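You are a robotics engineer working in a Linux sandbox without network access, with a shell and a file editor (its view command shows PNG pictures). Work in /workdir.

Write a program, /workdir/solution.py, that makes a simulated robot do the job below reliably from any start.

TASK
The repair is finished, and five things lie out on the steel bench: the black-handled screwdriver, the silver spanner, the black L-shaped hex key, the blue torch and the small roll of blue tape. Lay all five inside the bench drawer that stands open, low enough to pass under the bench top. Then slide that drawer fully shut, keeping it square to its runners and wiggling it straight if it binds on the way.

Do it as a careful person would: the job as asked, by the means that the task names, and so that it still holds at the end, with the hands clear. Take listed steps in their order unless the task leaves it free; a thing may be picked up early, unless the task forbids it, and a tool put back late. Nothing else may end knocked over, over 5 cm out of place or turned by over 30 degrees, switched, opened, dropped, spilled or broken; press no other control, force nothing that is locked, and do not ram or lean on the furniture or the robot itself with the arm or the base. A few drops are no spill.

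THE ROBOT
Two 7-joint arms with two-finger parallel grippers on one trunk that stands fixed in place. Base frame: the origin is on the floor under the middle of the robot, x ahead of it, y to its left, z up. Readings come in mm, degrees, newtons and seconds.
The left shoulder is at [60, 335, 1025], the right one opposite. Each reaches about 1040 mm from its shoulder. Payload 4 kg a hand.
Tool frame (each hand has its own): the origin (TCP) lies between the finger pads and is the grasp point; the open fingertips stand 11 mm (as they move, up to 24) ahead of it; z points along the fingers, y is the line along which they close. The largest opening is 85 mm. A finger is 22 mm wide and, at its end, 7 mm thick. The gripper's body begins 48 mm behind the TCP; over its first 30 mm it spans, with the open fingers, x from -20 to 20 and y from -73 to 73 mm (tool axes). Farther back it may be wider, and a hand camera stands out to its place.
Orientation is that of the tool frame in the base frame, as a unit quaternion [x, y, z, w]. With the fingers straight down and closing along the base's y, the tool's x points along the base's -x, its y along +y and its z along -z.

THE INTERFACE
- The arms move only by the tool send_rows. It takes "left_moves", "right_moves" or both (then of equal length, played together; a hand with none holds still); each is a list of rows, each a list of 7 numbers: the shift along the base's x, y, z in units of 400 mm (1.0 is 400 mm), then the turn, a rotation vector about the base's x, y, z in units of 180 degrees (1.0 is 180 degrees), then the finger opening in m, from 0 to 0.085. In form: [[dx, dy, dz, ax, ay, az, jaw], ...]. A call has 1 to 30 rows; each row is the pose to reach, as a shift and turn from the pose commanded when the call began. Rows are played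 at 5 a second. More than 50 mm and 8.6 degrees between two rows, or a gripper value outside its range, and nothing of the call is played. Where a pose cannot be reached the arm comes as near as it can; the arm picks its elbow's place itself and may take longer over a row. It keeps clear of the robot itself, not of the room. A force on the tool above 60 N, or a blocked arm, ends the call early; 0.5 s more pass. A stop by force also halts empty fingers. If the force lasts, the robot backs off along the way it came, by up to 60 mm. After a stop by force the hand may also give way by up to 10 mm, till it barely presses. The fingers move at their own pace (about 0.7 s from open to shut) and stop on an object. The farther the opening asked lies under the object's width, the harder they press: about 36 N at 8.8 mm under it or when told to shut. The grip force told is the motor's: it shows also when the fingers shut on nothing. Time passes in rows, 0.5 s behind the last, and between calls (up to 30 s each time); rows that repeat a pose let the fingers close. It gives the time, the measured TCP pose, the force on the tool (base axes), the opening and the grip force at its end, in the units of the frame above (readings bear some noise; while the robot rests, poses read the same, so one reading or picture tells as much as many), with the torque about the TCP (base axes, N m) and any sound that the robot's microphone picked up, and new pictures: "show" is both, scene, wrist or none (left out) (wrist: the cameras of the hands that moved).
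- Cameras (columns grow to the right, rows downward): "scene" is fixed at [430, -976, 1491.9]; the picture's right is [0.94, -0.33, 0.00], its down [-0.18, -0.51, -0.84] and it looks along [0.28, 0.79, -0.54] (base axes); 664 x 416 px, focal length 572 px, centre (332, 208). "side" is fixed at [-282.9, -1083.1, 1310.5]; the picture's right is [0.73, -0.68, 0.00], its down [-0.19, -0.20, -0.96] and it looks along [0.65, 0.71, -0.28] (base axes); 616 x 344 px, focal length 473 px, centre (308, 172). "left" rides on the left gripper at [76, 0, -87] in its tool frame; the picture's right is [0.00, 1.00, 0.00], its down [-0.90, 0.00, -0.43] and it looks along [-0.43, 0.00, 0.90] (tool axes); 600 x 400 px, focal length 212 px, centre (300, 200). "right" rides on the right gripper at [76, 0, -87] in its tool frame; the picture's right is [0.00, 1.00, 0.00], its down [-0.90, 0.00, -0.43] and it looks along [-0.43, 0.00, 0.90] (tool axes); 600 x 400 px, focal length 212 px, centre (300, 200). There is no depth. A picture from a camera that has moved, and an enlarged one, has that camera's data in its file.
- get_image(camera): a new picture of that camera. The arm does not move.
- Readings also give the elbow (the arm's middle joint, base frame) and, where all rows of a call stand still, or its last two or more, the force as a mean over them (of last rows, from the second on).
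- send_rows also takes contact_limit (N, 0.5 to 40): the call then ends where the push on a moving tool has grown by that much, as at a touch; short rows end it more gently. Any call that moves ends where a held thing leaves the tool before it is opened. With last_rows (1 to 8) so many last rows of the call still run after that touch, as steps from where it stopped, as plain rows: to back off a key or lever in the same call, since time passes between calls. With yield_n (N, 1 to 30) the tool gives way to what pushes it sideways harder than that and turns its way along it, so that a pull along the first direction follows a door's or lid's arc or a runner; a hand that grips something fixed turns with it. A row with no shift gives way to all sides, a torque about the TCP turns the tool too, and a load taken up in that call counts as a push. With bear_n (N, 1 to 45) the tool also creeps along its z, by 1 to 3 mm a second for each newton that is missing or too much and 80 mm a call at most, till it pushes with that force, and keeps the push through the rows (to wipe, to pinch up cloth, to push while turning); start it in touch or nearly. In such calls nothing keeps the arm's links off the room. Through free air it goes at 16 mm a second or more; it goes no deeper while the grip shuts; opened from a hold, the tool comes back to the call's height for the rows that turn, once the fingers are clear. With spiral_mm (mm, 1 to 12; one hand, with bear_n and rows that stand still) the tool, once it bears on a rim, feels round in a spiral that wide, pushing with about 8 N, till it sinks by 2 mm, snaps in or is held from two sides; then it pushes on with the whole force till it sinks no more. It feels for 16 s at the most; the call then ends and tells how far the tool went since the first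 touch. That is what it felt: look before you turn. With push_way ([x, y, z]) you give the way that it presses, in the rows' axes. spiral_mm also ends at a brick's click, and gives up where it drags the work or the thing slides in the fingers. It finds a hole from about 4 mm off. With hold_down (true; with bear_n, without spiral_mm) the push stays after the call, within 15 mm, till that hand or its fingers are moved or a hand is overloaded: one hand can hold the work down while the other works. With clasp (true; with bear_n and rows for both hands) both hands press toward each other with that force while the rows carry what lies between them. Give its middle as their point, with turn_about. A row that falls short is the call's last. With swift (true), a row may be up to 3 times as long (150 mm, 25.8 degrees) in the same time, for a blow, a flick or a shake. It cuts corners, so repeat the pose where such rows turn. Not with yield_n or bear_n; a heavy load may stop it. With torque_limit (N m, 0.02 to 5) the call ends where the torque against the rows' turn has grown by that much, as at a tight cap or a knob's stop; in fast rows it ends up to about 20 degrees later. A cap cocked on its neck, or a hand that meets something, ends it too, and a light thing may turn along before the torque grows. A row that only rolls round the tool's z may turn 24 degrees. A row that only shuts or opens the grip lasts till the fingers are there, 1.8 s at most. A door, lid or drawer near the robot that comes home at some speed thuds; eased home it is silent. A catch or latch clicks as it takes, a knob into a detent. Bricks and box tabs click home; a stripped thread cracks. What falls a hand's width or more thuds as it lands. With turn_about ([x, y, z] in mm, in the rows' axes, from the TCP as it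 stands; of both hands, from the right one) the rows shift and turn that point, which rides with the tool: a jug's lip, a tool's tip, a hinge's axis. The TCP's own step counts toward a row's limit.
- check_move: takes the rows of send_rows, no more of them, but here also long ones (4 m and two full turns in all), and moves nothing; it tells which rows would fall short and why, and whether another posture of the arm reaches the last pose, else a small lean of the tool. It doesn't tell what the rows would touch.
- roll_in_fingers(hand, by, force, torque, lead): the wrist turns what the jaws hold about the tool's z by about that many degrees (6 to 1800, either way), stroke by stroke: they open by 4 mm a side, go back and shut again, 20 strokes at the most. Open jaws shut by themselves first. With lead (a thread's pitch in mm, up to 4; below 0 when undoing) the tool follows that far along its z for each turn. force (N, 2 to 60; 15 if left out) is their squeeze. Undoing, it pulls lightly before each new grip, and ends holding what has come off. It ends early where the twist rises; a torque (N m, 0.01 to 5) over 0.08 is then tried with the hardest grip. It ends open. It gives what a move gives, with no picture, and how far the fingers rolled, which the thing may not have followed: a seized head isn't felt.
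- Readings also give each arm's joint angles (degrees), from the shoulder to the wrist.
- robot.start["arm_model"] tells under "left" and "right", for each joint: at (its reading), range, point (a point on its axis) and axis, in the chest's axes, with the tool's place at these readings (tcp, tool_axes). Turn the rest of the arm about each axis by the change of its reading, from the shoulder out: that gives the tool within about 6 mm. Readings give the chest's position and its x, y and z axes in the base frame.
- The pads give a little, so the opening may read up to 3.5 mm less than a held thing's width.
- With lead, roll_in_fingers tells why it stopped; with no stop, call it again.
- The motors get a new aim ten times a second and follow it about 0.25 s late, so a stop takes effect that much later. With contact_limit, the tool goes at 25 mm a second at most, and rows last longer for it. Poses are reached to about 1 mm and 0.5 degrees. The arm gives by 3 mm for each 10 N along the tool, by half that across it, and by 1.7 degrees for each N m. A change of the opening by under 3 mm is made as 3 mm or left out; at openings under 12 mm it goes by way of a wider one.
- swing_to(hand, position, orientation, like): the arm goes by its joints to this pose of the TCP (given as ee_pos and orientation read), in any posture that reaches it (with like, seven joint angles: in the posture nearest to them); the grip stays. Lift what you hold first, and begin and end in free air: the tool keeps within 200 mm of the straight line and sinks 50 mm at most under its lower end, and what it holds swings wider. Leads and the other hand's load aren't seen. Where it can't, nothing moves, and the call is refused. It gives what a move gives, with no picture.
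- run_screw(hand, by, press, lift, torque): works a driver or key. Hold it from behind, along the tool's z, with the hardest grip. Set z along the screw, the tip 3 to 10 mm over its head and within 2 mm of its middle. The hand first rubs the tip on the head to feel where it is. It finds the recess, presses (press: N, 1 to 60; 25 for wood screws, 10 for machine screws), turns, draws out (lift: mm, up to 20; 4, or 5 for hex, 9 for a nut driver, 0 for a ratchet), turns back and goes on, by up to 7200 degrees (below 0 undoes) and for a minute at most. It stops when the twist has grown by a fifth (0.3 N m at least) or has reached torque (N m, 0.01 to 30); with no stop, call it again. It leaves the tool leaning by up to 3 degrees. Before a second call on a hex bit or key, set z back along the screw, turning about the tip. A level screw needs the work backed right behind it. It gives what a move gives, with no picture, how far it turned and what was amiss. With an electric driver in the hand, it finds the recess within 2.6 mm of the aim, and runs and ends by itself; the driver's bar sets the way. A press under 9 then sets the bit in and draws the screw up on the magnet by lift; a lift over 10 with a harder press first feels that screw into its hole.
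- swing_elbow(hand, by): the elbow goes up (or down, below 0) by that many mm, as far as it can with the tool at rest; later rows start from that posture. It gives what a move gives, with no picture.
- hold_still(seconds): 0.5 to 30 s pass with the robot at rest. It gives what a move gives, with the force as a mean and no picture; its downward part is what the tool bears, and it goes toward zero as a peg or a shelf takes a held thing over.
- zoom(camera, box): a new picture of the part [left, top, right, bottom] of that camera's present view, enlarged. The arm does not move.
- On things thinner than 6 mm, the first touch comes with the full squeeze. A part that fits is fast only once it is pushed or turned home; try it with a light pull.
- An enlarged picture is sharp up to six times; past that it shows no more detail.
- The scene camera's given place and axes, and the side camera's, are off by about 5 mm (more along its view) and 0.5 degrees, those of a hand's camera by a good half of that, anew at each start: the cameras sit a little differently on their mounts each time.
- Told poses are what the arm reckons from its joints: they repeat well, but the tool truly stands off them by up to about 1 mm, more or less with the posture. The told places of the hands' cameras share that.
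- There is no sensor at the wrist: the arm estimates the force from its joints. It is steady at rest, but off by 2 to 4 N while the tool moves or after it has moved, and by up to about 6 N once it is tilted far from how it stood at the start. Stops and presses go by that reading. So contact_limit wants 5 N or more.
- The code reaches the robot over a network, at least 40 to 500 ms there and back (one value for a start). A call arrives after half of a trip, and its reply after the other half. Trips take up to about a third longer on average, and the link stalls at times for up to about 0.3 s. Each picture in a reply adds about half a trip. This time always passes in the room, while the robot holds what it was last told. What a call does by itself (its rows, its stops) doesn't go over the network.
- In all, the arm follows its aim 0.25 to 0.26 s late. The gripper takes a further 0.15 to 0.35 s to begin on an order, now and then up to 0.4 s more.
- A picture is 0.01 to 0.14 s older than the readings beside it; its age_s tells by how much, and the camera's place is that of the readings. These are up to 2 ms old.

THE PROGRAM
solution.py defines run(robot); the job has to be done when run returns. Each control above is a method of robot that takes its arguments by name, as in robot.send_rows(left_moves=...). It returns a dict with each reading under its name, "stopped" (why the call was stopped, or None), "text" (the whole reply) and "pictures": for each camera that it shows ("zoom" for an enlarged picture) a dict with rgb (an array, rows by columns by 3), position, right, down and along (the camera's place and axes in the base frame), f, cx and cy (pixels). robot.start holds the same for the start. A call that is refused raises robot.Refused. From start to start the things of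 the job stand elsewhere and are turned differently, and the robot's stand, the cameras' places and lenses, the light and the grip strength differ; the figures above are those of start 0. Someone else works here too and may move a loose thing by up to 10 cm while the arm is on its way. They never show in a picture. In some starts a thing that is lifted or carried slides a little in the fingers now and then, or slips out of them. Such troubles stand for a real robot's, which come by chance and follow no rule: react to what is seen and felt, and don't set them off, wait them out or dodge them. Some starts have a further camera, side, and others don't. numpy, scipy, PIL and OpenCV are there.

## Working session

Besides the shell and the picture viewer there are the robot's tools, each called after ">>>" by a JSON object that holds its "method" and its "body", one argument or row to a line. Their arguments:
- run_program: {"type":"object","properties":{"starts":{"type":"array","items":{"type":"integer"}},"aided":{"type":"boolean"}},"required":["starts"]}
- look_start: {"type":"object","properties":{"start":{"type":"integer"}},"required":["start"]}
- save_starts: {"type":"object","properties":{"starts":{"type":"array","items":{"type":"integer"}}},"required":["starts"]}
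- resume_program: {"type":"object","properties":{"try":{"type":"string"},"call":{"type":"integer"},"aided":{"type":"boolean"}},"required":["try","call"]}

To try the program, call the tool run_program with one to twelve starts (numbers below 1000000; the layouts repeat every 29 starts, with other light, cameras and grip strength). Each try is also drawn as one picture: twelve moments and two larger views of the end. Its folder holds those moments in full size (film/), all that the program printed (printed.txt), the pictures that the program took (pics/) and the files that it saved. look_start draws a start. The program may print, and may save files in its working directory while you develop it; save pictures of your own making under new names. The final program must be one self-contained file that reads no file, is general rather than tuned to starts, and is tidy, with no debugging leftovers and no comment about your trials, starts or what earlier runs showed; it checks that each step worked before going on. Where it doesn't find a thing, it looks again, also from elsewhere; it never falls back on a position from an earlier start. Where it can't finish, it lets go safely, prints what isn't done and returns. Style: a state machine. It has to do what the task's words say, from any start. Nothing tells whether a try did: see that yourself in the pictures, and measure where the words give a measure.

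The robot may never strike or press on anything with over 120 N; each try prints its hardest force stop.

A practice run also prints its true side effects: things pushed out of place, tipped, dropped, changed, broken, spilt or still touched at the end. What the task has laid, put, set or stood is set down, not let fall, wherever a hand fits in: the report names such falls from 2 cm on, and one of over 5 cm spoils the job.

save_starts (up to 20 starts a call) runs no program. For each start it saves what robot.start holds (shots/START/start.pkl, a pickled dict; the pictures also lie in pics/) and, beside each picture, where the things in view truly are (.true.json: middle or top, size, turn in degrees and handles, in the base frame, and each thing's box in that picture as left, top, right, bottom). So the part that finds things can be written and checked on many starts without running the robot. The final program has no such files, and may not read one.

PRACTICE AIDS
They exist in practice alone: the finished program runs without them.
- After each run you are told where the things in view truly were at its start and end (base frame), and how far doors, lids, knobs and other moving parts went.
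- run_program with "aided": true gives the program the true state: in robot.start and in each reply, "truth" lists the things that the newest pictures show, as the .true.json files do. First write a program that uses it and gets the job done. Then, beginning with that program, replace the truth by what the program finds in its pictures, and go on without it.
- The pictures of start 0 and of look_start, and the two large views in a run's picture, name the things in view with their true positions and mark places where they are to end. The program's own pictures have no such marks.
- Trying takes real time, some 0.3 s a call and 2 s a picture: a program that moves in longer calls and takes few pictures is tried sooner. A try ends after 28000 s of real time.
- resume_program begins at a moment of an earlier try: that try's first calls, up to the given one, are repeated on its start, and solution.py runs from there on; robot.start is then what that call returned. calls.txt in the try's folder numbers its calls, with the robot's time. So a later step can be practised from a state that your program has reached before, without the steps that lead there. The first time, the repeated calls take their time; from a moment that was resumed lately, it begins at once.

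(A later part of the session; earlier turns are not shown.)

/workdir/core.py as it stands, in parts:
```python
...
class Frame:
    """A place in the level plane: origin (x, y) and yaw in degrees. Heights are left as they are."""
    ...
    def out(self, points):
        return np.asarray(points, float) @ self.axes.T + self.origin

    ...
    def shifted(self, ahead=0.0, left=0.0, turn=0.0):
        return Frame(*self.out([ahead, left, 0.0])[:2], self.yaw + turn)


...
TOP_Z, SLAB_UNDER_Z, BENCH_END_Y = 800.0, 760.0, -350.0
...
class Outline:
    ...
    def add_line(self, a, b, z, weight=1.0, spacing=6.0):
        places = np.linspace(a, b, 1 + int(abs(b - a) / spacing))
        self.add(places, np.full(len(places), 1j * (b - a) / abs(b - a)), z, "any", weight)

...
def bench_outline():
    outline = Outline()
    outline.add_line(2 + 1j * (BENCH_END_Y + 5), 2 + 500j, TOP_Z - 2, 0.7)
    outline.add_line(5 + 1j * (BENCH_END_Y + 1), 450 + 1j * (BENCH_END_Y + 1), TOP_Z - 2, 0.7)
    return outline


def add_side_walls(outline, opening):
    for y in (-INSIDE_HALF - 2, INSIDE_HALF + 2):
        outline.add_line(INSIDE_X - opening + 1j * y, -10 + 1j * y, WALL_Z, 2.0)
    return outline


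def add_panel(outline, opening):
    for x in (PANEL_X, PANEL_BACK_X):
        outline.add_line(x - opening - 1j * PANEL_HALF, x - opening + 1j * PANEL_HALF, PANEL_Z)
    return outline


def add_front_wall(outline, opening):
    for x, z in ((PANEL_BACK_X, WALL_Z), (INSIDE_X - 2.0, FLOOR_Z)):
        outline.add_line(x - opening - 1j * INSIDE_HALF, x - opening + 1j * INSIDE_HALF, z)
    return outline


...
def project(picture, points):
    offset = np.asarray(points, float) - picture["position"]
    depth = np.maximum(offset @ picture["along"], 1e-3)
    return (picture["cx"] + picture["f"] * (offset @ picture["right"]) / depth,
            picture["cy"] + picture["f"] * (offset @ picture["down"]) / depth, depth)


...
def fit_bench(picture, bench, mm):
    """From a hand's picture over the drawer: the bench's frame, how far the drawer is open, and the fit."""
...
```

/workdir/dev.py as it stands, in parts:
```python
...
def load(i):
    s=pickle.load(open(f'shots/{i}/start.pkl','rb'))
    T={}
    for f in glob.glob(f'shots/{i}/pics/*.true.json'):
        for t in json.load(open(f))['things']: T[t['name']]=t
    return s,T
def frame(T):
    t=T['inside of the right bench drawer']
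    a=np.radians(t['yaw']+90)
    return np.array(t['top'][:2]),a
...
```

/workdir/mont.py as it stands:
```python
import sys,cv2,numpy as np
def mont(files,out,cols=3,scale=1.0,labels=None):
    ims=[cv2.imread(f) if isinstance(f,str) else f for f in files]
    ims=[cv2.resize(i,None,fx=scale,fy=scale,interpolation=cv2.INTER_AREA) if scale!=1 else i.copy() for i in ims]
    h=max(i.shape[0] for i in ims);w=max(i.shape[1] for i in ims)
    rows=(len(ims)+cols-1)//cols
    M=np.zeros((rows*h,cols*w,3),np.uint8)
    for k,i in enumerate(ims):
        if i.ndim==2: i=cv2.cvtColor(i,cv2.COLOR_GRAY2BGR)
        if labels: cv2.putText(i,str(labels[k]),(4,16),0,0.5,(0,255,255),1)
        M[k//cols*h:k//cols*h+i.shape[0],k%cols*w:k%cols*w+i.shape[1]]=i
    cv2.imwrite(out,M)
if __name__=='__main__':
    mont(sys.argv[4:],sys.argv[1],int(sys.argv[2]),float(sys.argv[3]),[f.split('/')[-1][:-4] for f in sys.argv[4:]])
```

```bash
cd /workdir && cat src/p4_plan.py
```

```text
# ---------------------------------------------------------------- planning

STAND_OFF = 45.0
LOW_LIFT, HIGH_LIFT, LIFT_MARGIN = 14.0, 64.0, 20.0
ROOMY = 7.0
DETOUR = 90.0
# The thick, long things share a row along the drawer's front; the others share one by the bench.
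ROWS = (("screwdriver", "torch"), ("spanner", "hex key", "tape"))


def gap_to_things(points, things):
    """The least room between these points and the things, over them or beside them."""
    gap = 99.0
    for thing in things:
        body = thing.body
        near = points[(points[:, 2] < body[:, 2].max() + 30.0)
                      & (np.hypot(*(points - thing.middle)[:, :2].T) < thing.shape.reach + 30.0)]
        if len(near):
            gap = min(gap, np.maximum(cdist(near[:, :2], body[:, :2]), near[:, 2:] - body[:, 2]).min())
    return float(gap)


def gap_to_clutter(points, bench):
    x, y, z = bench.into(points).T
    return float(min(np.max([back - x, low - y, y - high, z - CLUTTER_Z], 0).min() for back, low, high in CLUTTER))


def gaps_in_drawer(local, opening, spots):
    """For points (bench axes) let straight down at each spot (x, y): the least room to slab, panel and walls."""
    gaps = np.full(len(spots), 99.0)
    for axis, sign, limit, top in ((0, 1, 0.0, TOP_Z), (0, -1, opening - PANEL_BACK_X, PANEL_Z),
                                   (0, -1, opening - INSIDE_X, WALL_Z), (1, 1, INSIDE_HALF, WALL_Z),
                                   (1, -1, INSIDE_HALF, WALL_Z)):
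        low = local[local[:, 2] < top + 8.0]
        if len(low):
            gaps = np.minimum(gaps, limit - (sign * low[:, axis]).max() - sign * spots[:, axis])
    return gaps


def hand_at(position, axes, opening):
    fingers, body = hand_points(float(np.round(opening)))
    return fingers @ axes.T + position, body @ axes.T + position


class Grip:
    """One way for one arm to take a thing, as deep as the surface under it allows."""

    def __init__(self, arm, thing, hold, turn, pitch, roll, play):
        self.arm, self.thing, self.hold, self.turn, self.pitch, self.roll = arm, thing, hold, turn, pitch, roll
        self.opening = min(85.0, hold.width + 2 * play)
        self.axes = tool_down(thing.frame.yaw + hold.along + turn, pitch, roll)
        across, sideways, sinking = np.abs(self.axes[2])
        room = hold.height - (0.4 if thing.shape.flat else 2.5) - 10.0 * across
        self.ahead = max([5.0] + [tip_reach(w) - (room - (w / 2 + 7.0) * sideways) / sinking
                                  for w in (hold.width, self.opening)])
        self.depth = tip_reach(hold.width) - self.ahead + 10.0 * across
        self.position = thing.frame.out([hold.x, hold.y, thing.level + hold.height]) - self.ahead * self.axes[:, 2]
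        self.above = self.position - STAND_OFF * self.axes[:, 2]
        self.firm = hold.balanced and abs(pitch) <= 20.0 and (thing.shape.flat or self.depth > 6.5)
        self.gap = self.cost = 0.0

    def carrying(self, frame, level):
        """The tool's pose when the thing, so held, lies at `frame`; a sideways lean is taken out on the way."""
        axes = tool_down(frame.yaw + self.hold.along + self.turn, self.pitch, self.roll if not self.firm else 0.0)
        return frame.out([self.hold.x, self.hold.y, level + self.hold.height]) - self.ahead * axes[:, 2], axes

    def swept(self, stops):
        """Points that the hand and the underside of the held thing pass on the way through these poses."""
        underside = self.thing.body * [1, 1, 0] + self.thing.level * UP
        local = np.vstack([(underside - self.position) @ self.axes, *hand_points(self.hold.width)])
        poses = [pose for a, b in zip(stops, stops[1:]) for pose in self.arm.path(a, b, 20.0, 10.0)]
        return np.vstack([local @ axes.T + position for position, axes in stops[:1] + poses])

    @property
    def key(self):
        return self.thing.shape.name, self.hold.x, self.turn

    @property
    def release(self):
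        return min(85.0, self.hold.width + 11.0)


def plan_grips(thing, arms, others, bench, misses):
    """Yield the grips that are in reach and clear of everything, the best first."""
    shape, options = thing.shape, []
    rolls = (0,) if shape.name == "tape" else (0, 4, -4, 8, -8) if shape.flat else range(-24, 25, 6)
    leans = [(0, 0)] if shape.upright_only else product((0, 10, -10, 20, 30, 40, 50, 58), rolls)
    for (rank, hold), turn, (pitch, roll) in product(enumerate(shape.holds), shape.turns, leans):
        for play in (12.0, 7.0):
            grip = Grip(None, thing, hold, turn, pitch, roll, play)
            if grip.depth < (-0.5 if shape.flat else 2.5):
                continue
            for arm in arms:
                stretch = max(arm.stretch(grip.position, grip.axes), arm.stretch(grip.above, grip.axes))
                if stretch < 730.0:
                    cost = (8.0 * rank + 0.7 * abs(pitch) + (2.5 if shape.flat else 1.2) * abs(roll) + 3.0 * (12.0 - play)
                            + 0.4 * max(stretch - 705.0, 0.0) + 0.01 * stretch + 15.0 * (not grip.firm)
                            + abs(arm.spin(grip.position, grip.axes)) / 30.0 + 3.0 * arms.index(arm)
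                            + 6.0 * misses[grip.key])
                    options.append((cost, arm, (hold, turn, pitch, roll, play)))
    tight = []
    for cost, arm, choice in sorted(options, key=lambda option: option[0]):
        grip = Grip(arm, thing, *choice)
        grip.cost = cost
        if not (arm.reaches(grip.position, grip.axes, 730.0) and arm.reaches(grip.above, grip.axes, 730.0)):
            continue
        fingers, body = hand_at(grip.position, grip.axes, grip.opening)
        if body[:, 2].min() < thing.level + 8.0 or gap_to_things(body, [thing]) < 4.0:
            continue
        points = np.vstack([fingers, body, fingers - 20.0 * grip.axes[:, 2]])
        if thing.level < TOP_Z:
            fixed = gaps_in_drawer(bench.into(points), bench.opening, np.zeros((1, 2)))[0] - 3.0
        else:
            fixed = gap_to_clutter(points, bench)
        grip.gap = min(gap_to_things(points, others), fixed)
        if grip.gap >= ROOMY:
            yield grip
        elif fixed > 2.0 and grip.gap > 0.5:
            tight.append(grip)
    yield from sorted(tight, key=lambda g: -g.gap)


def shares_of_row(name, laid, lying, arms, bench):
    """For each order of the things in this one's row: (its y, how ill that order suits the others)."""
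    shares = []
    for order in permutations(next(row for row in ROWS if name in row)):
        lengths = np.array([shapes()[other][0].length for other in order])
        gap = (2 * INSIDE_HALF - lengths.sum()) / (len(order) + 1.6)
        ys = dict(zip(order, -INSIDE_HALF + np.cumsum(lengths + gap) + 0.3 * gap - lengths / 2))
        cost = 0.0
        for other in set(order) - {name}:
            if other in laid:
                cost += 0.6 * max(abs(bench.into(laid[other].middle)[1] - ys[other]) - 15.0, 0.0)
            elif other in lying:
                arm = min(arms, key=lambda a: np.linalg.norm(lying[other].middle - a.shoulder))
                cost += 0.1 * max(np.hypot(*(bench.out([-90.0, ys[other], 0.0]) - arm.shoulder)[:2]) - 620.0, 0.0)
        shares.append((ys[name], cost))
    return np.array(shares)


def gaps_to_laid(local, spots, laid, bench):
    """For points (bench axes) put at each spot (x, y): the least room to the things in the drawer."""
    gaps = np.full(len(spots), 99.0)
    for thing in laid:
        body = bench.into(thing.body)
        low = local[local[:, 2] < body[:, 2].max() + 5.0]
        low = np.unique(np.round(low[:, :2] / 4.0), axis=0) * 2.0
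        free = np.ones((400, 400), np.uint8)
        for x, y in body[:, :2] / 2.0 + 200.0:
            cv2.circle(free, (int(y), int(x)), 1, 0, -1)
        room = 2.0 * cv2.distanceTransform(free, cv2.DIST_L2, 3)
        cells = np.clip((spots[:, None] / 2.0 + low + 200.0).astype(int), 0, 399)
        gaps = np.minimum(gaps, room[cells[..., 0], cells[..., 1]].min(1))
    return gaps


def plan_slot(grip, laid, lying, arms, bench, shunned=()):
    """Where in the drawer the thing, so held, can be let straight down: (cost, a Thing there), or None."""
    shape = grip.thing.shape
    shares = shares_of_row(shape.name, laid, lying, arms, bench)
    row_x = INSIDE_X - bench.opening + 70.0 if shape.name in ROWS[0] else -60.0
    grid = np.meshgrid(np.arange(-bench.opening, -30.0, 3.0), np.arange(-192.0, 193.0, 6.0))
    everywhere = np.stack(grid, -1).reshape(-1, 2)
    options = []
    for yaw in np.arange(-180.0, 180.0, 15.0):
        frame = Frame(0.0, 0.0, yaw - grip.hold.along - grip.turn)
        position, axes = grip.carrying(frame, FLOOR_Z)
        body = Thing(shape, frame, FLOOR_Z).body
        hand = np.vstack(hand_at(position, axes, grip.release))
        gaps = np.minimum(gaps_in_drawer(hand, bench.opening, everywhere),
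                          gaps_in_drawer(body, bench.opening, everywhere) - 3.0)
        spots, gaps = everywhere[gaps > 5.0], gaps[gaps > 5.0]
        crowding = gaps_to_laid(np.vstack([hand, body * [1, 1, 0] + FLOOR_Z * UP]), spots, laid.values(), bench)
        off_row, off_share = np.abs(spots[:, 0] + position[0] - row_x), np.abs(spots[:, 1:] - shares[:, 0])
        costs = (0.5 * off_row + 3.0 * np.maximum(off_row - 28.0, 0.0)
                 + (0.4 * off_share + 1.2 * np.maximum(off_share - 18.0, 0.0) + shares[:, 1]).min(1, initial=999.0)
                 + 6.0 * np.maximum(10.0 - gaps, 0.0) + 4.0 * np.maximum(8.0 - crowding, 0.0) ** 1.5
                 + (0.05 if shape.name == "tape" else 0.7) * abs(abs(yaw) - 90.0))
        for spot in shunned:
            costs += 60.0 * (np.hypot(*(spots - spot).T) < 30.0)
        options += zip(costs, spots, [frame.yaw] * len(spots))
    best = None
    for cost, spot, yaw in sorted(options, key=lambda option: option[0]):
        if best is not None and cost >= best[0]:
            break
        frame = bench.shifted(*spot, yaw)
        position, axes = grip.carrying(frame, FLOOR_Z)
        if all(grip.arm.reaches(position + rise * UP, axes) for rise in (TOP_Z + HIGH_LIFT - FLOOR_Z, 0.0)):
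            cost += abs(grip.arm.spin(position, axes)) / 40.0
            if best is None or cost < best[0]:
                best = cost, Thing(shape, frame, FLOOR_Z)
    return best


def free_places(grip, others, bench):
    """Yield free places on the top for the thing so held: those within an upright grip's reach and near by first."""
    thing, arm = grip.thing, grip.arm
    options = []
    for x, y, turn in product(np.arange(50.0, 400.0, 20.0), np.arange(-290.0, 500.0, 20.0), (0, 25, -25, 50, -50)):
        middle = bench.out([x, y, 0.0])
        out = np.hypot(*(middle - arm.shoulder)[:2])
        way = np.linalg.norm(middle - thing.frame.origin)
        if way > 30.0 and out < max(np.hypot(*(thing.middle - arm.shoulder)[:2]) - 30.0, 690.0):
            options.append((way + 3.0 * max(out - 690.0, 0.0) + 0.7 * abs(turn), middle, turn))
    for _, middle, turn in sorted(options, key=lambda option: option[0])[:1500]:
        place = Thing(thing.shape, Frame(*middle[:2], thing.frame.yaw + turn), TOP_Z)
        x, y, _ = bench.into(place.body).T
        if x.min() < 12.0 or y.min() < BENCH_END_Y + 15.0 or gap_to_clutter(place.body, bench) < 40.0:
            continue
        position, axes = grip.carrying(place.frame, TOP_Z)
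        points = np.vstack([*hand_at(position, axes, grip.opening), place.body * [1, 1, 0] + TOP_Z * UP])
        if (arm.reaches(position, axes) and gap_to_things(points, others) > 22.0
                and gap_to_clutter(points, bench) > 7.0):
            yield place


def plan_nearer(grip, others, bench):
    """A place to which a far thing can be brought low over the top, with nothing in its way; or None."""
    for place in islice(free_places(grip, others, bench), 60):
        swept = grip.swept([(grip.position, grip.axes), grip.carrying(place.frame, TOP_Z)])
        if gap_to_things(swept, others) > ROOMY and gap_to_clutter(swept, bench) > 2.0:
            return place
    return None


class Rake:
    """One way to draw a thing toward an arm, with the fingertips set down behind it."""

    def __init__(self, arm, thing, hold, direction, pitch, opening):
        self.arm, self.thing, self.opening, self.pitch = arm, thing, opening, pitch
        self.axes = tool_down(direction, pitch)
        self.line = Frame(*thing.frame.out([hold.x, hold.y, 0.0])[:2], direction)
        body = self.line.into(thing.body)
        self.touched = [body[np.abs(body[:, 1] - side * (opening / 2 + 3.5)) < 5.0] for side in (1, -1)]
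        self.position = self.above = None
        self.gap = 0.0

    def set_behind(self):
        """Find the nearest place behind the thing where the hand comes down clear of it. True if it is in reach."""
        touched = np.vstack(self.touched)
        height = 0.3 if self.thing.shape.flat else 0.5 * (touched[:, 2].min() - TOP_Z)
        corner = tip_reach(self.opening) * self.axes[:, 2] - 11.0 * self.axes[:, 0]
        for behind in np.arange(6.0, 70.0, 4.0):
            self.position = self.line.out([touched[:, 0].max() + behind, 0.0, TOP_Z + height]) - corner
            self.above = self.position + STAND_OFF * UP
            if not all(self.arm.reaches(position, self.axes, 731.0) for position in (self.position, self.above)):
                return False
            if gap_to_things(np.vstack(hand_at(self.position, self.axes, self.opening)), [self.thing]) > 4.5:
                return True
        return False


def plan_rake(thing, arms, others, bench):
    """A rake for a thing that no grip reaches, and about where it will leave the thing; or None."""
    options = []
    for arm, hold, veer, pitch, opening in product(arms, thing.shape.holds, range(-45, 46, 15),
                                                   (10, 20, 30, 40, 50, 58, 65), (60.0, 20.0, 0.0)):
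        rake = Rake(arm, thing, hold, heading(thing.middle - arm.shoulder) + veer, pitch, opening)
        if not (all(len(part) for part in rake.touched) and rake.set_behind()):
            continue
        hand = np.vstack(hand_at(rake.position, rake.axes, opening))
        if hand[:, 2].min() < TOP_Z - 1.0 or gap_to_clutter(hand, bench) < 3.0:
            continue
        if gap_to_things(hand, others) < 4.0:
            continue
        askew = abs(rake.touched[0][:, 0].max() - rake.touched[1][:, 0].max()) / (opening + 7.0)
        for pull in (130.0, 90.0, 60.0, 35.0):
            way = -pull * rake.line.axes[:, 0]
            place = Thing(thing.shape, Frame(*(thing.frame.origin + way)[:2], thing.frame.yaw), TOP_Z)
            x, y, _ = bench.into(place.middle)
            if min(x, y - BENCH_END_Y) > 30.0 + 0.3 * pull:
                swept = np.vstack([points + k * way for points in (hand, thing.body) for k in np.linspace(0, 1, 5)])
                gap = gap_to_things(swept, others)
                cost = (40.0 * askew + 0.3 * (pitch + abs(veer) - opening - pull) + 50.0 * (gap < ROOMY)
                        + 0.5 * abs(hold.x - thing.shape.holds[0].x))
                options.append((cost, rake, place, gap))
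    if not options:
        return None
    _, rake, place, rake.gap = min(options, key=lambda option: option[0])
    return rake, place


def plan_move(name, lying, laid, arms, bench, misses):
    """The best grip for this thing and the place it goes to with that grip, or None.

    The place is in the drawer or, for a thing that lies too far off for a good grip, nearer on the top.
    """
    others = [thing for other, thing in lying.items() if other != name]
    best, tried = (np.inf, None, None), set()
    for grip in islice(plan_grips(lying[name], arms, others, bench, misses), 200):
        if best[1] is not None and (grip.gap < ROOMY or grip.cost + 30.0 >= best[0]):
            break
        kind = grip.arm.name, grip.hold, grip.pitch, grip.firm, grip.turn if name != "tape" else 0.0
        if kind in tried:
            continue
        tried.add(kind)
        slot = plan_slot(grip, laid, lying, arms, bench) if grip.firm else None
        if slot is not None and grip.cost + slot[0] < best[0]:
            best = grip.cost + slot[0], grip, slot[1]
        if grip.cost + DETOUR < best[0] and (grip.pitch > 0 or not grip.firm):
            place = plan_nearer(grip, others, bench)
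            best = best if place is None else (grip.cost + DETOUR, grip, place)
    return best[1:] if best[1] is not None else plan_rake(lying[name], arms, others, bench)


def plan_look(target, distance, yaws, arms):
    """(arm, position, axes) that shows the target well from about this far and as upright as can be; or None."""
    sight = CAMERA_IN_TOOL + distance * np.array([-0.2, 0.0, 0.98])
    options = []
    for (rank, arm), (order, yaw), lean in product(enumerate(arms), enumerate(yaws), range(0, 51, 5)):
        outward = rot_z(heading(target - arm.shoulder)) @ [0.0, -np.radians(lean), 0.0]
        axes = Rotation.from_rotvec(outward).as_matrix() @ tool_down(yaw)
        position = target - axes @ sight
        if position[2] > TOP_Z + 85.0 and arm.reaches(position, axes):
            options.append((lean + 12.0 * rank + 8.0 * order, arm, position, axes))
    return min(options, key=lambda option: option[0])[1:] if options else None


def plan_carry(grip, place, others, bench):
    """Poses from the grip to over the place: off the top's edges, and no higher than the things on the way ask."""
    start, (end, end_axes) = grip.position, grip.carrying(place.frame, TOP_Z)
    stops, lift = [(start, grip.axes), (end, end_axes)], LOW_LIFT
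    if place.level == FLOOR_Z:
        inward = bench.out(np.maximum(bench.into(start), [100.0, BENCH_END_Y + 90.0, 0.0]))
        before_drawer = bench.out([100.0, np.clip(bench.into(end)[1], -130.0, 130.0), end[2]])
        stops[1:1] = [(inward, grip.axes)] if np.linalg.norm(inward - start) > 15.0 else []
        stops[-1:-1] = [(before_drawer, grip.axes), (before_drawer, end_axes)]
        swept = grip.swept([(grip.arm.pulled_in(position, axes, 724.0), axes) for position, axes in stops])
        while lift < HIGH_LIFT and gap_to_things(swept + lift * UP, others) < LIFT_MARGIN:
            lift += 10.0
    return [(grip.arm.pulled_in(position + lift * UP, axes, 730.0 if k == 0 else 724.0), axes)
            for k, (position, axes) in enumerate(stops)]


def panel_pose(bench, side, opening):
    """The tool holding the drawer's front by the middle of its top edge."""
    return bench.out([PANEL_X + 12.0 - opening, 0.0, PANEL_Z - 15.0]), bench.axes @ tool_down(90.0 * side)


def handle_pose(bench, side, opening):
    """The tool holding the handle's bar in its fingertips; it leans back farther as it nears the bench."""
    axes = bench.axes @ tool_down(90.0 * side, 0.0, -side * np.interp(opening, [60.0, 130.0], [55.0, 35.0]))
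    return bench.out([HANDLE_X - opening, 0.0, HANDLE_Z]) - 12.0 * axes[:, 2], axes


def plan_pushes(pose_of, bench, arms, goal):
    """Each (arm, its pose for an opening) that can slide the drawer to the opening `goal`, the easiest first."""
    options = []
    for (rank, arm), side in product(enumerate(arms), (1, -1)):
        poses = [pose_of(bench, side, opening) for opening in np.linspace(bench.opening, goal, 5)]
        if all(arm.reaches(*pose) for pose in poses):
            strain = max(np.abs(arm.joints(*pose)[[0, 5, 6]] * [1.0, 1.0, 0.6]).max() for pose in poses)
            options.append((strain + 10.0 * rank, arm, partial(pose_of, bench, side)))
    return [option[1:] for option in sorted(options, key=lambda option: option[0])]


class Bench(Frame):
    """The bench's frame, with how far its drawer stands open."""

    def __init__(self, frame, opening):
        super().__init__(*frame.origin[:2], frame.yaw)
        self.opening = opening
```

```bash
cd /workdir && cat src/p5_job.py; cat src/x_log.py; cat e13.py; cat build.sh
```

```text
# ---------------------------------------------------------------- the job

ORDER = ("screwdriver", "spanner", "hex key", "tape", "torch")
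TOP_BOX = np.array([-10.0, 530.0, BENCH_END_Y - 5.0, 630.0])
# Views of the top: x and y of the spot looked at, the distance, and the camera's side.
STATIONS = ((220, -150, 400, 0), (220, 230, 400, 0), (120, 40, 330, 90), (100, 330, 300, -90), (300, 420, 330, 0),
            (380, 60, 330, 0), (380, -200, 330, 0), (100, -240, 300, 90))
TRAVEL_Z = 905.0
HALF_WAY = 130.0
BENCH_SURE = 0.17
MOST_TRIES = 12


class Job:
    """The state machine. Each state is a method that checks its own result and returns the next state."""

    def __init__(self, robot):
        self.link = Link(robot)
        self.arms = [Arm(self.link, name) for name in HANDS]
        self.arm = self.bench = None
        self.lying, self.laid = {}, {}
        self.fell_inside = set()
        self.name = self.grip = self.place = None
        self.holding = self.shut = False
        self.tries, self.misses = Counter(), Counter()
        self.shunned = []
        self.stations = cycle(STATIONS)

    def run(self):
        state = self.find_bench
        while state is not None:
            state = self.enter(state)

    def enter(self, state):
        try:
            return state()
        except self.link.robot.Refused as refusal:
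            print(f"A call in the state {state.__name__} was refused: {refusal}")
            if state == self.finish:
                return self.report
            return self.finish if self.holding or self.spent("refusals", 3) else self.choose

    def spent(self, what, most):
        """Count one more try of something; True once there were too many."""
        self.tries[what] += 1
        return self.tries[what] > most

    @property
    def missing(self):
        return [name for name in ORDER if name not in self.lying and name not in self.laid]

    @property
    def arms_by_turn(self):
        return sorted(self.arms, key=lambda arm: arm is not self.arm)

    def plan(self, name):
        return plan_move(name, self.lying, self.laid, self.arms_by_turn, self.bench, self.misses)

    def still_holds(self):
        self.holding = self.holding and self.arm.reading("width") > max(1.5, 0.4 * self.grip.hold.width)
        return self.holding

    # ------------------------------------------------------------ moving

    @staticmethod
    def rise(arm, height=TRAVEL_Z):
        if arm.position[2] < height - 5.0:
            arm.move(arm.pulled_in(np.append(arm.position[:2], height), arm.axes))

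    def fly(self, arm, position, axes):
        """Take the empty hand to a pose high over the things; by the joints where the plain way fails."""
        self.rise(arm)
        upright = tool_down(split_axes(arm.axes)[0])
        if arm.axes[2, 2] > -0.8 and arm.reaches(arm.position, upright):
            arm.move(arm.position, upright)
        if arm.move(position, axes, arc=True):
            self.rise(arm, 1010.0)
            arm.swing(arm.pulled_in(np.append(position[:2], max(position[2], 1010.0)), axes), axes)
            arm.move(position, axes, arc=True)

    def park(self, arm):
        position, axes = arm.shoulder + rot_z(65.0 * arm.side) @ [460.0, 0.0, 20.0], tool_down(65.0 * arm.side)
        if not arm.is_at(position, axes, 30.0, 20.0):
            self.fly(arm, position, axes)
        if abs(arm.reading("joint angles")[2]) > 30.0:
            arm.swing(position, axes)

    def travel(self, arm, position, axes, jaw=85.0):
        """Take the empty hand to a pose, passing over the things, with the other arm parked. True if it got there."""
        if arm is not self.arm:
            self.park(next(other for other in self.arms if other is not arm))
            self.arm = arm
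        self.rise(arm)
        arm.jaw = jaw
        self.fly(arm, arm.pulled_in(np.append(position[:2], max(position[2], TRAVEL_Z)), axes, 730.0), axes)
        arm.raise_elbow()
        for _ in range(2):
            if not arm.is_at(position, axes, 2.0, 1.0):
                arm.move(position, axes, step=25.0, settle=1)
        return arm.is_at(position, axes)

    def carry_to(self, position, axes, step=16.0):
        """Move the held thing to a pose. True if it got there and is still held."""
        for _ in range(2):
            stopped = self.arm.move(position, axes, step=step, turn=6.0)
            if not stopped or not self.still_holds():
                break
            self.arm.raise_elbow()
        return self.still_holds() and self.arm.is_at(position, axes, 6.0, 3.0)

    def let_go(self):
        self.arm.set_jaw(self.grip.release)
        self.holding = False
        self.arm.move(self.arm.pulled_in(self.arm.position + 40.0 * UP, self.arm.axes, 730.0), step=10.0)
        self.rise(self.arm)

    # ------------------------------------------------------------ looking

    def look(self, target, distance, yaws, arms=None):
        """A hand's picture of the target, or None if no hand gets there."""
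        view = plan_look(target, distance, yaws, arms or self.arms_by_turn)
        if view is None:
            return None
        self.travel(*view)
        return self.link.picture(self.arm.name)

    def look_at_drawer(self, bench, side, arms=None):
        return self.look(bench.out([-110.0, 0.0, 750.0]), 330.0, [bench.yaw + 90.0 * side], arms)

    def measure_bench(self, guess):
        """The bench from two opposite views of its drawer, whose camera errors cancel; None if it isn't there."""
        fits = []
        for side in (1, -1):
            picture = self.look_at_drawer(guess, side, [self.arm] if fits else None)
            if picture is not None:
                frame, opening, score = fit_bench(picture, guess, 30.0)
                if score < BENCH_SURE:
                    return None
                fits.append([*guess.into(frame.origin)[:2], wrap(frame.yaw - guess.yaw), opening])
        if not fits:
            return None
        *pose, opening = np.mean(fits, 0)
        return Bench(guess.shifted(*pose), opening)

    def spot_on_top(self, picture, box=TOP_BOX):
        """The things not yet in the drawer that this picture shows on the top."""
        if picture is None:
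            return {}
        found = find_things([name for name in ORDER if name not in self.laid], picture, self.bench, box, TOP_Z)
        return {name: thing for name, thing in found.items() if thing.score >= SURE[name]}

    def spot_in_drawer(self, names, side):
        """Look into the drawer for these things, on its floor or on one another, and note how far it is open."""
        picture, spotted = self.look_at_drawer(self.bench, side), {}
        if picture is None:
            return spotted
        _, opening, score = fit_bench(picture, self.bench, 5.0)
        if score >= BENCH_SURE and abs(opening - self.bench.opening) > 7.0:
            self.bench.opening = opening
        for rise in (0.0, 22.0):
            if len(spotted) < len(names):
                found = find_in_drawer(names, picture, self.bench, rise)
                spotted = {**{name: thing for name, thing in found.items() if thing.score >= SURE[name]}, **spotted}
        return spotted

    # ------------------------------------------------------------ states: finding

    def find_bench(self):
        if self.spent("find bench", 4):
            return self.finish
        pictures = self.link.robot.start["pictures"]
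        if self.tries["find bench"] > 1:
            for arm in self.arms:
                turn = arm.side * (70.0 - 20.0 * self.tries["find bench"])
                self.fly(arm, arm.shoulder + rot_z(turn) @ [500.0, 0.0, 100.0], tool_down(turn, 15.0))
            self.arm = None
            pictures = {camera: self.link.picture(camera) for camera in pictures}
        for guess in guess_benches(pictures):
            self.bench = self.measure_bench(guess)
            if self.bench is not None:
                return self.survey
        return self.find_bench

    def survey(self):
        """Look over the top from one place after another till every thing is accounted for."""
        for x, y, distance, side in islice(self.stations, len(STATIONS)):
            if not self.missing:
                break
            yaws = self.bench.yaw + np.array([side, -side or 90.0])
            for name, thing in self.spot_on_top(self.look(self.bench.out([x, y, TOP_Z]), distance, yaws)).items():
                if name not in self.lying or thing.score > self.lying[name].score:
                    self.lying[name] = thing
        return self.choose

    def choose(self):
        """Take the next thing that has room for the fingers; tight ones wait for their neighbours to go."""
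        if self.bench is None:
            return self.find_bench
        plans = []
        for name in ORDER:
            plan = self.plan(name) if name in self.lying and self.tries[name] < MOST_TRIES else None
            if plan is not None:
                plans.append((min(plan[0].gap, ROOMY), name, plan))
                if plan[0].gap >= ROOMY:
                    break
        if not plans:
            return self.take_stock
        _, self.name, (self.grip, self.place) = max(plans, key=lambda option: option[0])
        return self.inspect

    def inspect(self):
        """Look at the chosen thing from near by and plan its grip afresh."""
        if self.spent(self.name, MOST_TRIES):
            return self.choose
        before, yaw = self.lying[self.name], split_axes(self.grip.axes)[0]
        arms = sorted(self.arms, key=lambda arm: arm is not self.grip.arm)
        picture = self.look(before.middle, 230.0, yaw + np.array([0.0, 180.0, 90.0, -90.0]), arms)
        x, y, _ = self.bench.into(before.middle)
        box = np.clip([x - 190.0, x + 190.0, y - 190.0, y + 190.0], TOP_BOX[[0, 0, 2, 2]], TOP_BOX[[1, 1, 3, 3]])
        found = self.spot_on_top(picture, box)
        self.lying.update({name: thing for name, thing in found.items() if thing.slant < 45.0 or name == self.name})
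        if self.name not in found:
            del self.lying[self.name]
            return self.survey
        plan = self.plan(self.name)
        if plan is None:
            return self.choose
        self.grip, self.place = plan
        if np.linalg.norm(found[self.name].middle - before.middle) > 45.0:
            return self.inspect
        return self.draw_near if isinstance(self.grip, Rake) else self.approach

    # ------------------------------------------------------------ states: moving one thing

    def draw_near(self):
        """Set the fingertips down behind a thing that is too far for a grip, and draw it nearer."""
        rake, arm = self.grip, self.grip.arm
        if self.travel(arm, rake.above, rake.axes, rake.opening):
            arm.feel_to(rake.position, rake.axes, 5.0)
            way = self.place.middle - rake.thing.middle
            arm.move(arm.position + way + 0.5 * UP, rake.axes, step=5.0, contact_limit=12.0)
            arm.move(arm.position + rake.line.axes @ [8.0, 0.0, STAND_OFF], rake.axes, step=10.0)
            self.lying[self.name] = self.place
        return self.inspect

    def approach(self):
        """Bring the open fingers over the thing and see that it still lies between them."""
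        grip = self.grip
        if not self.travel(grip.arm, grip.above, grip.axes):
            self.misses[grip.key] += 3
            return self.inspect
        seen = refit(grip.thing, self.link.picture(self.arm.name))
        return self.grasp if seen.score >= 0.7 * SURE[self.name] else self.inspect

    def grasp(self):
        """Lower the fingers, for a flat thing till they touch the top, and shut them; the width must be the thing's."""
        arm, grip = self.arm, self.grip
        arm.set_jaw(grip.opening)
        if arm.feel_to(grip.position, grip.axes, 6.0, 4.0 if grip.thing.shape.flat else 0.0) < 2.5:
            arm.set_jaw(0.0)
            if abs(arm.reading("width") - grip.hold.width) < 3.0 + 0.08 * grip.hold.width:
                self.holding, self.shunned = True, []
                return self.carry
            arm.set_jaw(grip.opening)
        self.misses[grip.key] += 1
        arm.move(grip.above, grip.axes, step=15.0)
        return self.inspect

    def carry(self):
        """Take the thing over its place, keeping over the top or the drawer all the way."""
        others = [thing for name, thing in self.lying.items() if name != self.name]
        for leg, (position, axes) in enumerate(plan_carry(self.grip, self.place, others, self.bench)):
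            if not self.carry_to(position, axes, 16.0 if leg else 10.0):
                return self.put_back if self.holding else self.recover
        return self.set_down

    def set_down(self):
        """Lower the thing till it rests and let it go. Where it meets something too early, try another place."""
        arm, grip, over = self.arm, self.grip, self.arm.position
        position, axes = grip.carrying(self.place.frame, self.place.level)
        short = arm.feel_to(position, axes, 8.0)
        if not self.still_holds() and short > 18.0:
            return self.recover
        if self.place.level == TOP_Z:
            self.let_go()
            self.lying[self.name] = self.place
            return self.choose
        if short <= (18.0 if len(self.shunned) < 2 else 46.0):
            self.let_go()
            self.laid[self.name] = self.place
            del self.lying[self.name]
            return self.confirm
        self.shunned.append(self.bench.into(self.place.middle)[:2])
        slot = plan_slot(grip, self.laid, self.lying, self.arms, self.bench, self.shunned)
        if self.carry_to(over, axes) and slot is not None and len(self.shunned) < 4:
            self.place = slot[1]
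            position, axes = grip.carrying(self.place.frame, FLOOR_Z)
            if self.carry_to(np.append(position[:2], over[2]), axes):
                return self.set_down
        return self.put_back if self.holding else self.recover

    def put_back(self):
        """This grip doesn't get the thing to its place: return it to where it lay, to take it another way."""
        grip = self.grip
        self.misses[grip.key] += 3
        over = grip.arm.pulled_in(grip.position + HIGH_LIFT * UP, grip.axes, 730.0)
        if not (self.carry_to(np.append(self.arm.position[:2], over[2]), self.arm.axes) and self.carry_to(over, grip.axes)):
            return self.finish if self.holding else self.recover
        self.arm.feel_to(grip.position, grip.axes, 8.0)
        self.let_go()
        return self.inspect

    def confirm(self):
        """See how the things lie in the drawer now."""
        side = np.sign(wrap(split_axes(self.arm.axes)[0] - self.bench.yaw)) or 1.0
        self.laid.update(self.spot_in_drawer(list(self.laid), side))
        return self.choose

    def recover(self):
        """The thing has left the fingers: look for it on the top near by, then in the drawer."""
        print(f"The {self.name} slipped out of the fingers.")
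        x, y, _ = self.bench.into(self.arm.position)
        self.let_go()
        del self.lying[self.name]
        target, yaw = self.bench.out([max(x, 60.0), y, TOP_Z]), split_axes(self.arm.axes)[0]
        self.lying.update(self.spot_on_top(self.look(target, 300.0, yaw + np.array([0.0, 90.0, -90.0, 180.0]))))
        for side in (1, -1):
            if self.name in self.missing:
                self.laid.update(self.spot_in_drawer([*self.laid, self.name], side))
        if x < 0.0:
            self.fell_inside.add(self.name)
        return self.survey

    def take_stock(self):
        """Before the drawer is shut: see each thing in it, and search the top for any that doesn't show."""
        if self.lying:
            return self.finish
        seen = {}
        for side in (1, -1):
            if len(seen) < len(ORDER):
                seen.update(self.spot_in_drawer(ORDER, side))
        self.fell_inside |= set(self.laid)
        self.laid = seen
        if self.missing and not self.spent("take stock", 2):
            return self.survey
        return self.push_panel if self.fell_inside.issuperset(self.missing) else self.finish

    # ------------------------------------------------------------ states: shutting the drawer

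    def wiggle(self, position, axes):
        """Ease the held drawer back a little and rock it from side to side, ending square."""
        across = self.bench.axes[:, 1]
        self.arm.play([(position + 2.0 * k * across, rot_z(2.5 * k) @ axes)
                       for k in (0, 0, 1, 1, 0, -1, -1, 0, 1, 0, -1, 0, 0)])

    def slide(self, pose_at, goal, step=4.0):
        """Slide the held drawer in along its runners to the opening `goal`. True if it got there."""
        arm, bench = self.arm, self.bench
        for newtons in (18.0, 22.0, 26.0, 30.0, 35.0, 40.0):
            stopped = arm.move(*pose_at(goal), step=step, contact_limit=newtons)
            bench.opening = goal + float((pose_at(goal)[0] - arm.position) @ bench.axes[:, 0])
            if bench.opening < goal + 4.0:
                return True
            if stopped in (None, FELL_SHORT):
                return False
            self.wiggle(*pose_at(bench.opening + 6.0))
        return False

    def take_hold(self, pose_of, goal, stand_off, jaw):
        """Shut the fingers on the drawer, each try in another way. Gives the pose for an opening, or None."""
        pushes = plan_pushes(pose_of, self.bench, self.arms_by_turn if not self.tries[pose_of] else self.arms, goal)
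        self.tries[pose_of] += 1
        if not pushes:
            return None
        arm, pose_at = pushes[(self.tries[pose_of] - 1) % len(pushes)]
        position, axes = pose_at(self.bench.opening)
        if self.travel(arm, position - stand_off * axes[:, 2], axes, jaw) and arm.feel_to(position, axes, 10.0) < 4.0:
            arm.set_jaw(0.0)
            if 5.0 < arm.reading("width") < 32.0:
                return pose_at
        return None

    def leave_drawer(self, jaw):
        self.arm.set_jaw(jaw)
        self.arm.move(self.arm.position - 65.0 * self.arm.axes[:, 2], step=12.0)
        self.rise(self.arm)

    def push_panel(self):
        """Take the drawer's front by the middle of its top edge and slide it half way in."""
        if self.bench.opening < HALF_WAY + 12.0:
            return self.push_handle
        if self.tries[panel_pose] >= 4:
            return self.finish
        pose_at = self.take_hold(panel_pose, HALF_WAY, 60.0, 55.0)
        if pose_at is not None:
            self.slide(pose_at, HALF_WAY)
        self.leave_drawer(45.0)
        return self.push_panel

    def push_handle(self):
        """Take the handle by its middle and ease the drawer home, till it stops where it is shut."""
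        if self.tries[handle_pose] >= 5:
            return self.finish
        bench, pose_at = self.bench, self.take_hold(handle_pose, 0.0, 60.0, 32.0)
        if pose_at is not None and all(bench.opening < goal or self.slide(pose_at, goal) for goal in (60.0, 12.0)):
            for newtons in (10.0, 16.0, 22.0):
                before, stopped = bench.opening, self.arm.move(*pose_at(-14.0), step=0.8, contact_limit=newtons)
                bench.opening = float((pose_at(0.0)[0] - self.arm.position) @ bench.axes[:, 0])
                self.shut = stopped not in (None, FELL_SHORT) and bench.opening < 4.0 and before - bench.opening < 2.0
                if self.shut:
                    break
        self.leave_drawer(28.0)
        return self.finish if self.shut else self.push_handle

    # ------------------------------------------------------------ states: ending

    def finish(self):
        """Put down what is still held and take both hands clear."""
        if self.holding and self.still_holds():
            level = TOP_Z if self.bench.into(self.arm.position)[0] > 0.0 else FLOOR_Z
            height = self.grip.position[2] - TOP_Z
            self.arm.feel_to(np.append(self.arm.position[:2], level + height), self.arm.axes, 8.0)
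            self.let_go()
        for arm in self.arms_by_turn:
            self.park(arm)
        return self.report

    def report(self):
        unseen = [name for name in ORDER if name not in self.laid]
        undone = [f"the {name} is not {'seen ' * (name in self.fell_inside)}in the drawer" for name in unseen]
        undone += [] if self.shut else ["the drawer is not shut"]
        print(f"Not done: {'; '.join(undone)}." if undone else "All five things are in the drawer and it is shut.")


def run(robot):
    Job(robot).run()


import pickle, time, traceback
np.set_printoptions(suppress=True)
_log = open('log.txt', 'w')
def L(*a): _log.write(' '.join(map(str, a)) + '\n'); _log.flush()
TN = {'screwdriver':'cross screwdriver','spanner':'spanner','hex key':'hex key','tape':'insulating tape','torch':'torch'}
class Proxy:
    def __init__(s, r):
        s.r = r; s.start = r.start; s.Refused = r.Refused; s.n = 0; s.T = {}; s.job = None; s.state = ''; s.upd(r.start)
    def upd(s, o):
        for t in o.get('truth') or []:
            old = s.T.get(t['name'])
            if old and 'centre' in t and t['name'] in TN.values() and s.state in ('approach', 'inspect', 'survey') and t['centre'][2] > 790 and s.job.tries['c', t['name']] == 0:
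                d = np.array(t['centre']) - old['centre']
                if np.linalg.norm(d) > 15: L('  MOVED', s.state, t['name'], old['centre'], d.round(), round(wrap(t['yaw'] - old['yaw'])), 'out', [round(np.hypot(*(t['centre'] - a.shoulder)[:2])) for a in s.job.arms])
            s.T[t['name']] = t
    def __getattr__(s, k):
        f = getattr(s.r, k)
        def g(**kw):
            s.n += 1
            try: o = f(**kw)
            except s.Refused as e:
                L('  REFUSED', s.n, k, e); raise
            s.upd(o); j = s.job
            if k in ('get_image', 'zoom'):
                p = list(o['pictures'].values())[0]
                b = j.bench
                pickle.dump(dict(pic=p, truth=dict(s.T), fresh=[t['name'] for t in o.get('truth') or []], state=s.state, name=j.name, laid=list(j.laid), bench=b and (*b.origin[:2], b.yaw, b.opening)), open(f'p{s.n:03d}_{s.state}.pkl', 'wb'))
                L('  ', s.n, k)
            else:
                h = 'left' if 'left_moves' in kw or kw.get('hand') == 'left' else 'right'
                p = np.array(o[h + '_ee_pos']); p = j.bench.into(p) if j.bench else p
                rows = kw.get(h + '_moves', [])
                L('  ', s.n, f"t{o['time_s']:.0f}", k[:5], h[0], len(rows), kw.get('contact_limit', ''), p.round(1), 'w', o[h + '_width'], 'F', o[h + '_ft_force'], 'q3', o[h + '_joint angles'][2], (o['stopped'] or '').replace('the force on the tool changed by as much as was asked','TOUCH').replace('stopped in ','').split('; the commanded')[0][:110], o.get('heard') or '')
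            return o
        return g
class Dev(Job):
    def enter(s, st):
        r = s.link.robot; r.state = st.__name__; t = time.process_time()
        L('STATE', st.__name__, s.name or '')
        if st.__name__ in ('grasp', 'draw_near'): s.tries['c', TN[s.name]] += 1
        nx = super().enter(st)
        if st.__name__ in ('inspect', 'survey', 'confirm', 'recover', 'take_stock'):
            o = []
            for n, th in list(s.lying.items()) + list(s.laid.items()):
                tr = r.T.get(TN[n]); e = th.frame.into(np.array(tr['centre'])).round(0)[:2] if tr else ''
                o.append(f"{n[:2]}{'*' if n in s.laid else ''} {th.score:.2f} {s.bench.into(th.middle)[:2].round(0)} {e}")
            L('  SEEN', ' | '.join(o))
        if st.__name__ == 'inspect' and isinstance(s.grip, Rake):
            g = s.grip; L('  RAKE', g.arm.name, g.pitch, g.opening, s.bench.into(g.position).round(1), s.bench.into(s.place.middle).round(1), 'gap', round(g.gap), 'veer', round(wrap(g.line.yaw - heading(g.thing.middle - g.arm.shoulder))))
        elif st.__name__ == 'inspect' and s.grip:
            g = s.grip; L('  GRIP', g.arm.name, 'hold', g.hold.x, 'turn', g.turn, 'pitch', g.pitch, 'roll', g.roll, 'open', g.opening, 'firm', g.firm, 'gap', round(g.gap), 'pos', s.bench.into(g.position).round(1), 'place', s.bench.into(s.place.middle).round(), round(wrap(s.place.frame.yaw - s.bench.yaw)))
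        if time.process_time() - t > 4: L('  CPU', round(time.process_time() - t, 1))
        return nx
_refit = refit
def refit(thing, picture):
    t = _refit(thing, picture); L('  REFIT', round(t.score, 2), thing.frame.into(t.frame.origin)[:2].round(1), round(wrap(t.frame.yaw - thing.frame.yaw), 1)); return t
def run(robot):
    r = Proxy(robot); j = Dev(r); r.job = j
    try: j.run()
    except Exception:
        L(traceback.format_exc()); raise
from core import *
from dev import load,frame
import pickle,glob,sys,re
for pat in sys.argv[1:]:
  for d in sorted(glob.glob(f'runs/{pat}*/')):
    k=int(re.search(r'start(\d+)',d)[1]); fs=sorted(glob.glob(d+'p*_survey.pkl'))
    if not fs: continue
    s,T=load(k%29);o,a=frame(T);B=Frame(*o,np.degrees(a)).shifted(-10)
    b=pickle.load(open(fs[0],'rb'))['bench']
    out=[]
    for f in sorted(glob.glob(d+'p*_find_bench.pkl')):
        fr,op,sc=fit_bench(pickle.load(open(f,'rb'))['pic'],B.shifted(3,-4,0.7),30.)
        out.append(f"{B.into(fr.origin)[:2].round()} {wrap(fr.yaw-B.yaw):.1f} {op:.0f} {sc:.2f}")
    print(d[5:],B.into([*b[:2],0])[:2].round(),round(wrap(b[2]-B.yaw),1),b[3],'|',' | '.join(out))
cd /workdir
cat src/p0_head.py src/p1_arm.py src/p2_model.py src/p3_vision.py src/p4_plan.py src/p5_job.py > core.py
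if [ "$1" = final ]; then cp core.py solution.py; else cat core.py src/x_log.py > solution.py; fi
python3 -c "import core"
```

```bash
cd /workdir && python3 e13.py 011 012 028; ls runs/028_start21 | head -30; cat dev.py; cat e6.py; ls runs | tr '\n' ' '
```

```text
011_start0/ [-2.  0.] 0.3 255.0 | [-3.  2.] -0.1 255 0.30 | [-2. -2.] 0.7 255 0.36
011_start10/ [0. 0.] 0.1 263.0 | [ 0. -4.] -0.3 263 0.33 | [0. 4.] 0.6 263 0.42
011_start11/ [-2.  2.] -0.3 257.0 | [-1. -1.] -0.4 257 0.34 | [-4.  1.] 0.0 257 0.44
011_start12/ [1. 4.] 0.5 261.0 | [1. 2.] -0.0 262 0.30 | [1. 6.] 1.1 260 0.29
011_start6/ [-0. -1.] 0.0 259.0 | [ 1. -4.] -0.5 260 0.30 | [-0.  3.] 0.7 258 0.36
011_start7/ [2. 0.] 0.2 260.0 | [ 2. -4.] -0.1 260 0.32 | [1. 2.] 0.4 260 0.26
011_start8/ [-1.  2.] 0.6 257.0 | [0. 5.] 0.3 258 0.30 | [-3.  0.] 1.1 256 0.37
011_start9/ [1. 3.] 0.9 258.0 | [-0. -4.] 0.3 259 0.30 | [2. 9.] 1.4 257 0.30
012_start13/ [0. 1.] -0.1 259.5 | [-0. -4.] -0.4 260 0.38 | [2. 5.] 0.1 260 0.42
012_start14/ [-1.  1.] -0.0 259.0 | [1. 1.] -0.7 260 0.30 | [-3.  2.] 0.7 258 0.35
012_start17/ [1. 2.] 0.2 260.5 | [ 3. -1.] -0.4 261 0.28 | [-1.  5.] 1.2 258 0.30
012_start18/ [1. 0.] 0.2 260.5 | [-1. -4.] -0.3 261 0.30 | [3. 4.] 0.4 260 0.30
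012_start6/ [-0. -1.] 0.1 258.5 | [ 0. -2.] -0.2 259 0.30 | [-0.  1.] 0.5 258 0.37
012_start9/ [0. 3.] 1.0 258.0 | [-2. -4.] 0.2 258 0.30 | [ 2. 10.] 1.2 257 0.29
028_start1/ [-2.  0.] -0.2 256.5 | [-2.  3.] -0.5 256 0.39 | [-1. -0.] 0.2 257 0.43
028_start10/ [0. 1.] 0.3 263.0 | [-0. -4.] -0.2 263 0.31 | [0. 2.] 0.5 263 0.41
028_start16/ [0. 1.] 0.7 258.0 | [ 1. -1.] 0.4 259 0.27 | [-1.  2.] 0.7 257 0.25
028_start21/ [-13.   4.] 1.7 241.0 | [-28.   9.] 3.4 222 0.24 | [ 1. -1.] -0.0 260 0.27
028_start22/ [ 0. -1.] -0.2 259.0 | [ 1. -3.] -0.9 258 0.31 | [-1. -0.] 0.4 259 0.41
028_start23/ [1. 3.] 0.7 258.0 | [1. 7.] 0.1 259 0.30 | [-0. -1.] 1.2 257 0.30
028_start25/ [-1.  2.] -0.1 257.0 | [-1.  6.] 0.0 258 0.30 | [-0. -5.] 0.1 257 0.29
028_start26/ [-2. -1.] -0.4 258.5 | [-1. -0.] -0.8 258 0.31 | [-5. -1.] 0.0 257 0.43
calls.txt
film
film.png
log.txt
p005_find_bench.pkl
p008_find_bench.pkl
p010_survey.pkl
p012_survey.pkl
p014_survey.pkl
p017_inspect.pkl
p021_approach.pkl
p034_inspect.pkl
p037_approach.pkl
p053_confirm.pkl
p055_inspect.pkl
p058_approach.pkl
p074_confirm.pkl
p080_inspect.pkl
p090_inspect.pkl
p100_inspect.pkl
p105_survey.pkl
p107_survey.pkl
p112_survey.pkl
p114_survey.pkl
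p116_survey.pkl
p121_survey.pkl
p123_survey.pkl
p126_survey.pkl
p128_inspect.pkl
p131_approach.pkl
import pickle,json,glob,numpy as np,cv2
def load(i):
    s=pickle.load(open(f'shots/{i}/start.pkl','rb'))
    T={}
    for f in glob.glob(f'shots/{i}/pics/*.true.json'):
        for t in json.load(open(f))['things']: T[t['name']]=t
    return s,T
def frame(T):
    t=T['inside of the right bench drawer']
    a=np.radians(t['yaw']+90)
    return np.array(t['top'][:2]),a
def proj(p,P):
    d=np.asarray(P,float)-p['position']
    z=d@p['along']
    return np.stack([p['cx']+p['f']*(d@p['right'])/z,p['cy']+p['f']*(d@p['down'])/z],-1),z
def ortho(p,o,a,ur,vr,z,res):
    u=np.arange(ur[1],ur[0],-res);v=np.arange(vr[1],vr[0],-res)
    U,V=np.meshgrid(u,v,indexing='ij')
    P=np.stack([o[0]+U*np.cos(a)-V*np.sin(a),o[1]+U*np.sin(a)+V*np.cos(a),np.full_like(U,z,dtype=float)],-1)
    q,zz=proj(p,P)
    q=(q-0.5).astype(np.float32)
    im=cv2.remap(p['rgb'],q[...,0],q[...,1],cv2.INTER_LINEAR)
    h,w=p['rgb'].shape[:2]
    ok=(zz>0)&(q[...,0]>0)&(q[...,0]<w-1)&(q[...,1]>0)&(q[...,1]<h-1)
    return im,ok
from core import *
import glob,pickle,sys
from mont import mont
TN = {'screwdriver':'cross screwdriver','spanner':'spanner','hex key':'hex key','tape':'insulating tape','torch':'torch'}
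ims=[];lab=[]
for a in sys.argv[1:]:
    f=glob.glob('runs/'+a+'*.pkl')[0]
    d=pickle.load(open(f,'rb'));B=Frame(*d['bench'][:3])
    ims.append(d['pic']['rgb'][...,::-1].copy());lab.append(a)
    for lv,box,names in ((800,TOP_BOX,[n for n in ORDER if n not in d['laid']]),(639,(-204,20,-215,215),d['laid'])):
        r=find_things(names,d['pic'],B,box,lv)
        print(a,lv,' | '.join(f"{n[:2]} {t.score:.2f} sl{t.slant:.0f} e{np.linalg.norm((t.middle-d['truth'][TN[n]]['centre'])[:2]):.0f}" for n,t in r.items()))
mont(ims,'v/a.png',2,1.0,lab)
003_start0 004_start0 004_start15 005_start0 005_start5 006_start0 007_start0 007_start1 008_start10 008_start12 008_start16 008_start20 008_start23 008_start27 008_start3 008_start9 009_start0 010_start0 010_start1 010_start2 010_start3 010_start4 010_start5 011_start0 011_start10 011_start11 011_start12 011_start6 011_start7 011_start8 011_start9 012_start13 012_start14 012_start17 012_start18 012_start6 012_start9 013_start18 014_start2 015_start13 016_start2 017_start13 018_start13 019_start13 020_start13 021_start3 022_start5 023_start7 024_start12 025_start17 026_start17 027_start17 028_start1 028_start10 028_start16 028_start21 028_start22 028_start23 028_start25 028_start26 
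```

```bash
cd /workdir && cat > e14.py <<'EOF'
from core import *
from dev import load,frame
import pickle,glob,sys,re
from mont import mont
ims=[]
for a in sys.argv[1:]:
    f=glob.glob('runs/'+a+'*.pkl')[0]
    k=int(re.search(r'start(\d+)',f)[1])
    s,T=load(k%29);o,an=frame(T);B=Frame(*o,np.degrees(an)).shifted(-10)
    pic=pickle.load(open(f,'rb'))['pic']
    fr,op,sc=fit_bench(pic,B.shifted(3,-4,0.7),30.)
    im=cv2.resize(pic['rgb'][...,::-1].copy(),None,fx=1.6,fy=1.6)
    for F,opn,col in ((B,260,(0,255,0)),(fr,op,(0,0,255))):
        ol=add_front_wall(add_panel(add_side_walls(bench_outline(),opn),opn),opn); ol.add_line(1-220j,1+220j,SLAB_UNDER_Z)
        for pl,_,z,_,_ in ol.groups:
            c,r,d=project(pic,F.out(np.stack([pl.real,pl.imag,np.full(len(pl),z)],-1)))
            for x,y in list(zip(c,r))[::2]:
                if abs(x)<3000 and abs(y)<3000: cv2.circle(im,(int(x*1.6),int(y*1.6)),1,col,-1)
    ims.append(im)
cv2.imwrite('v/a.png',np.vstack(ims))
EOF
python3 e14.py 028_start21/p005 028_start21/p008
```

```text
(no output)
```

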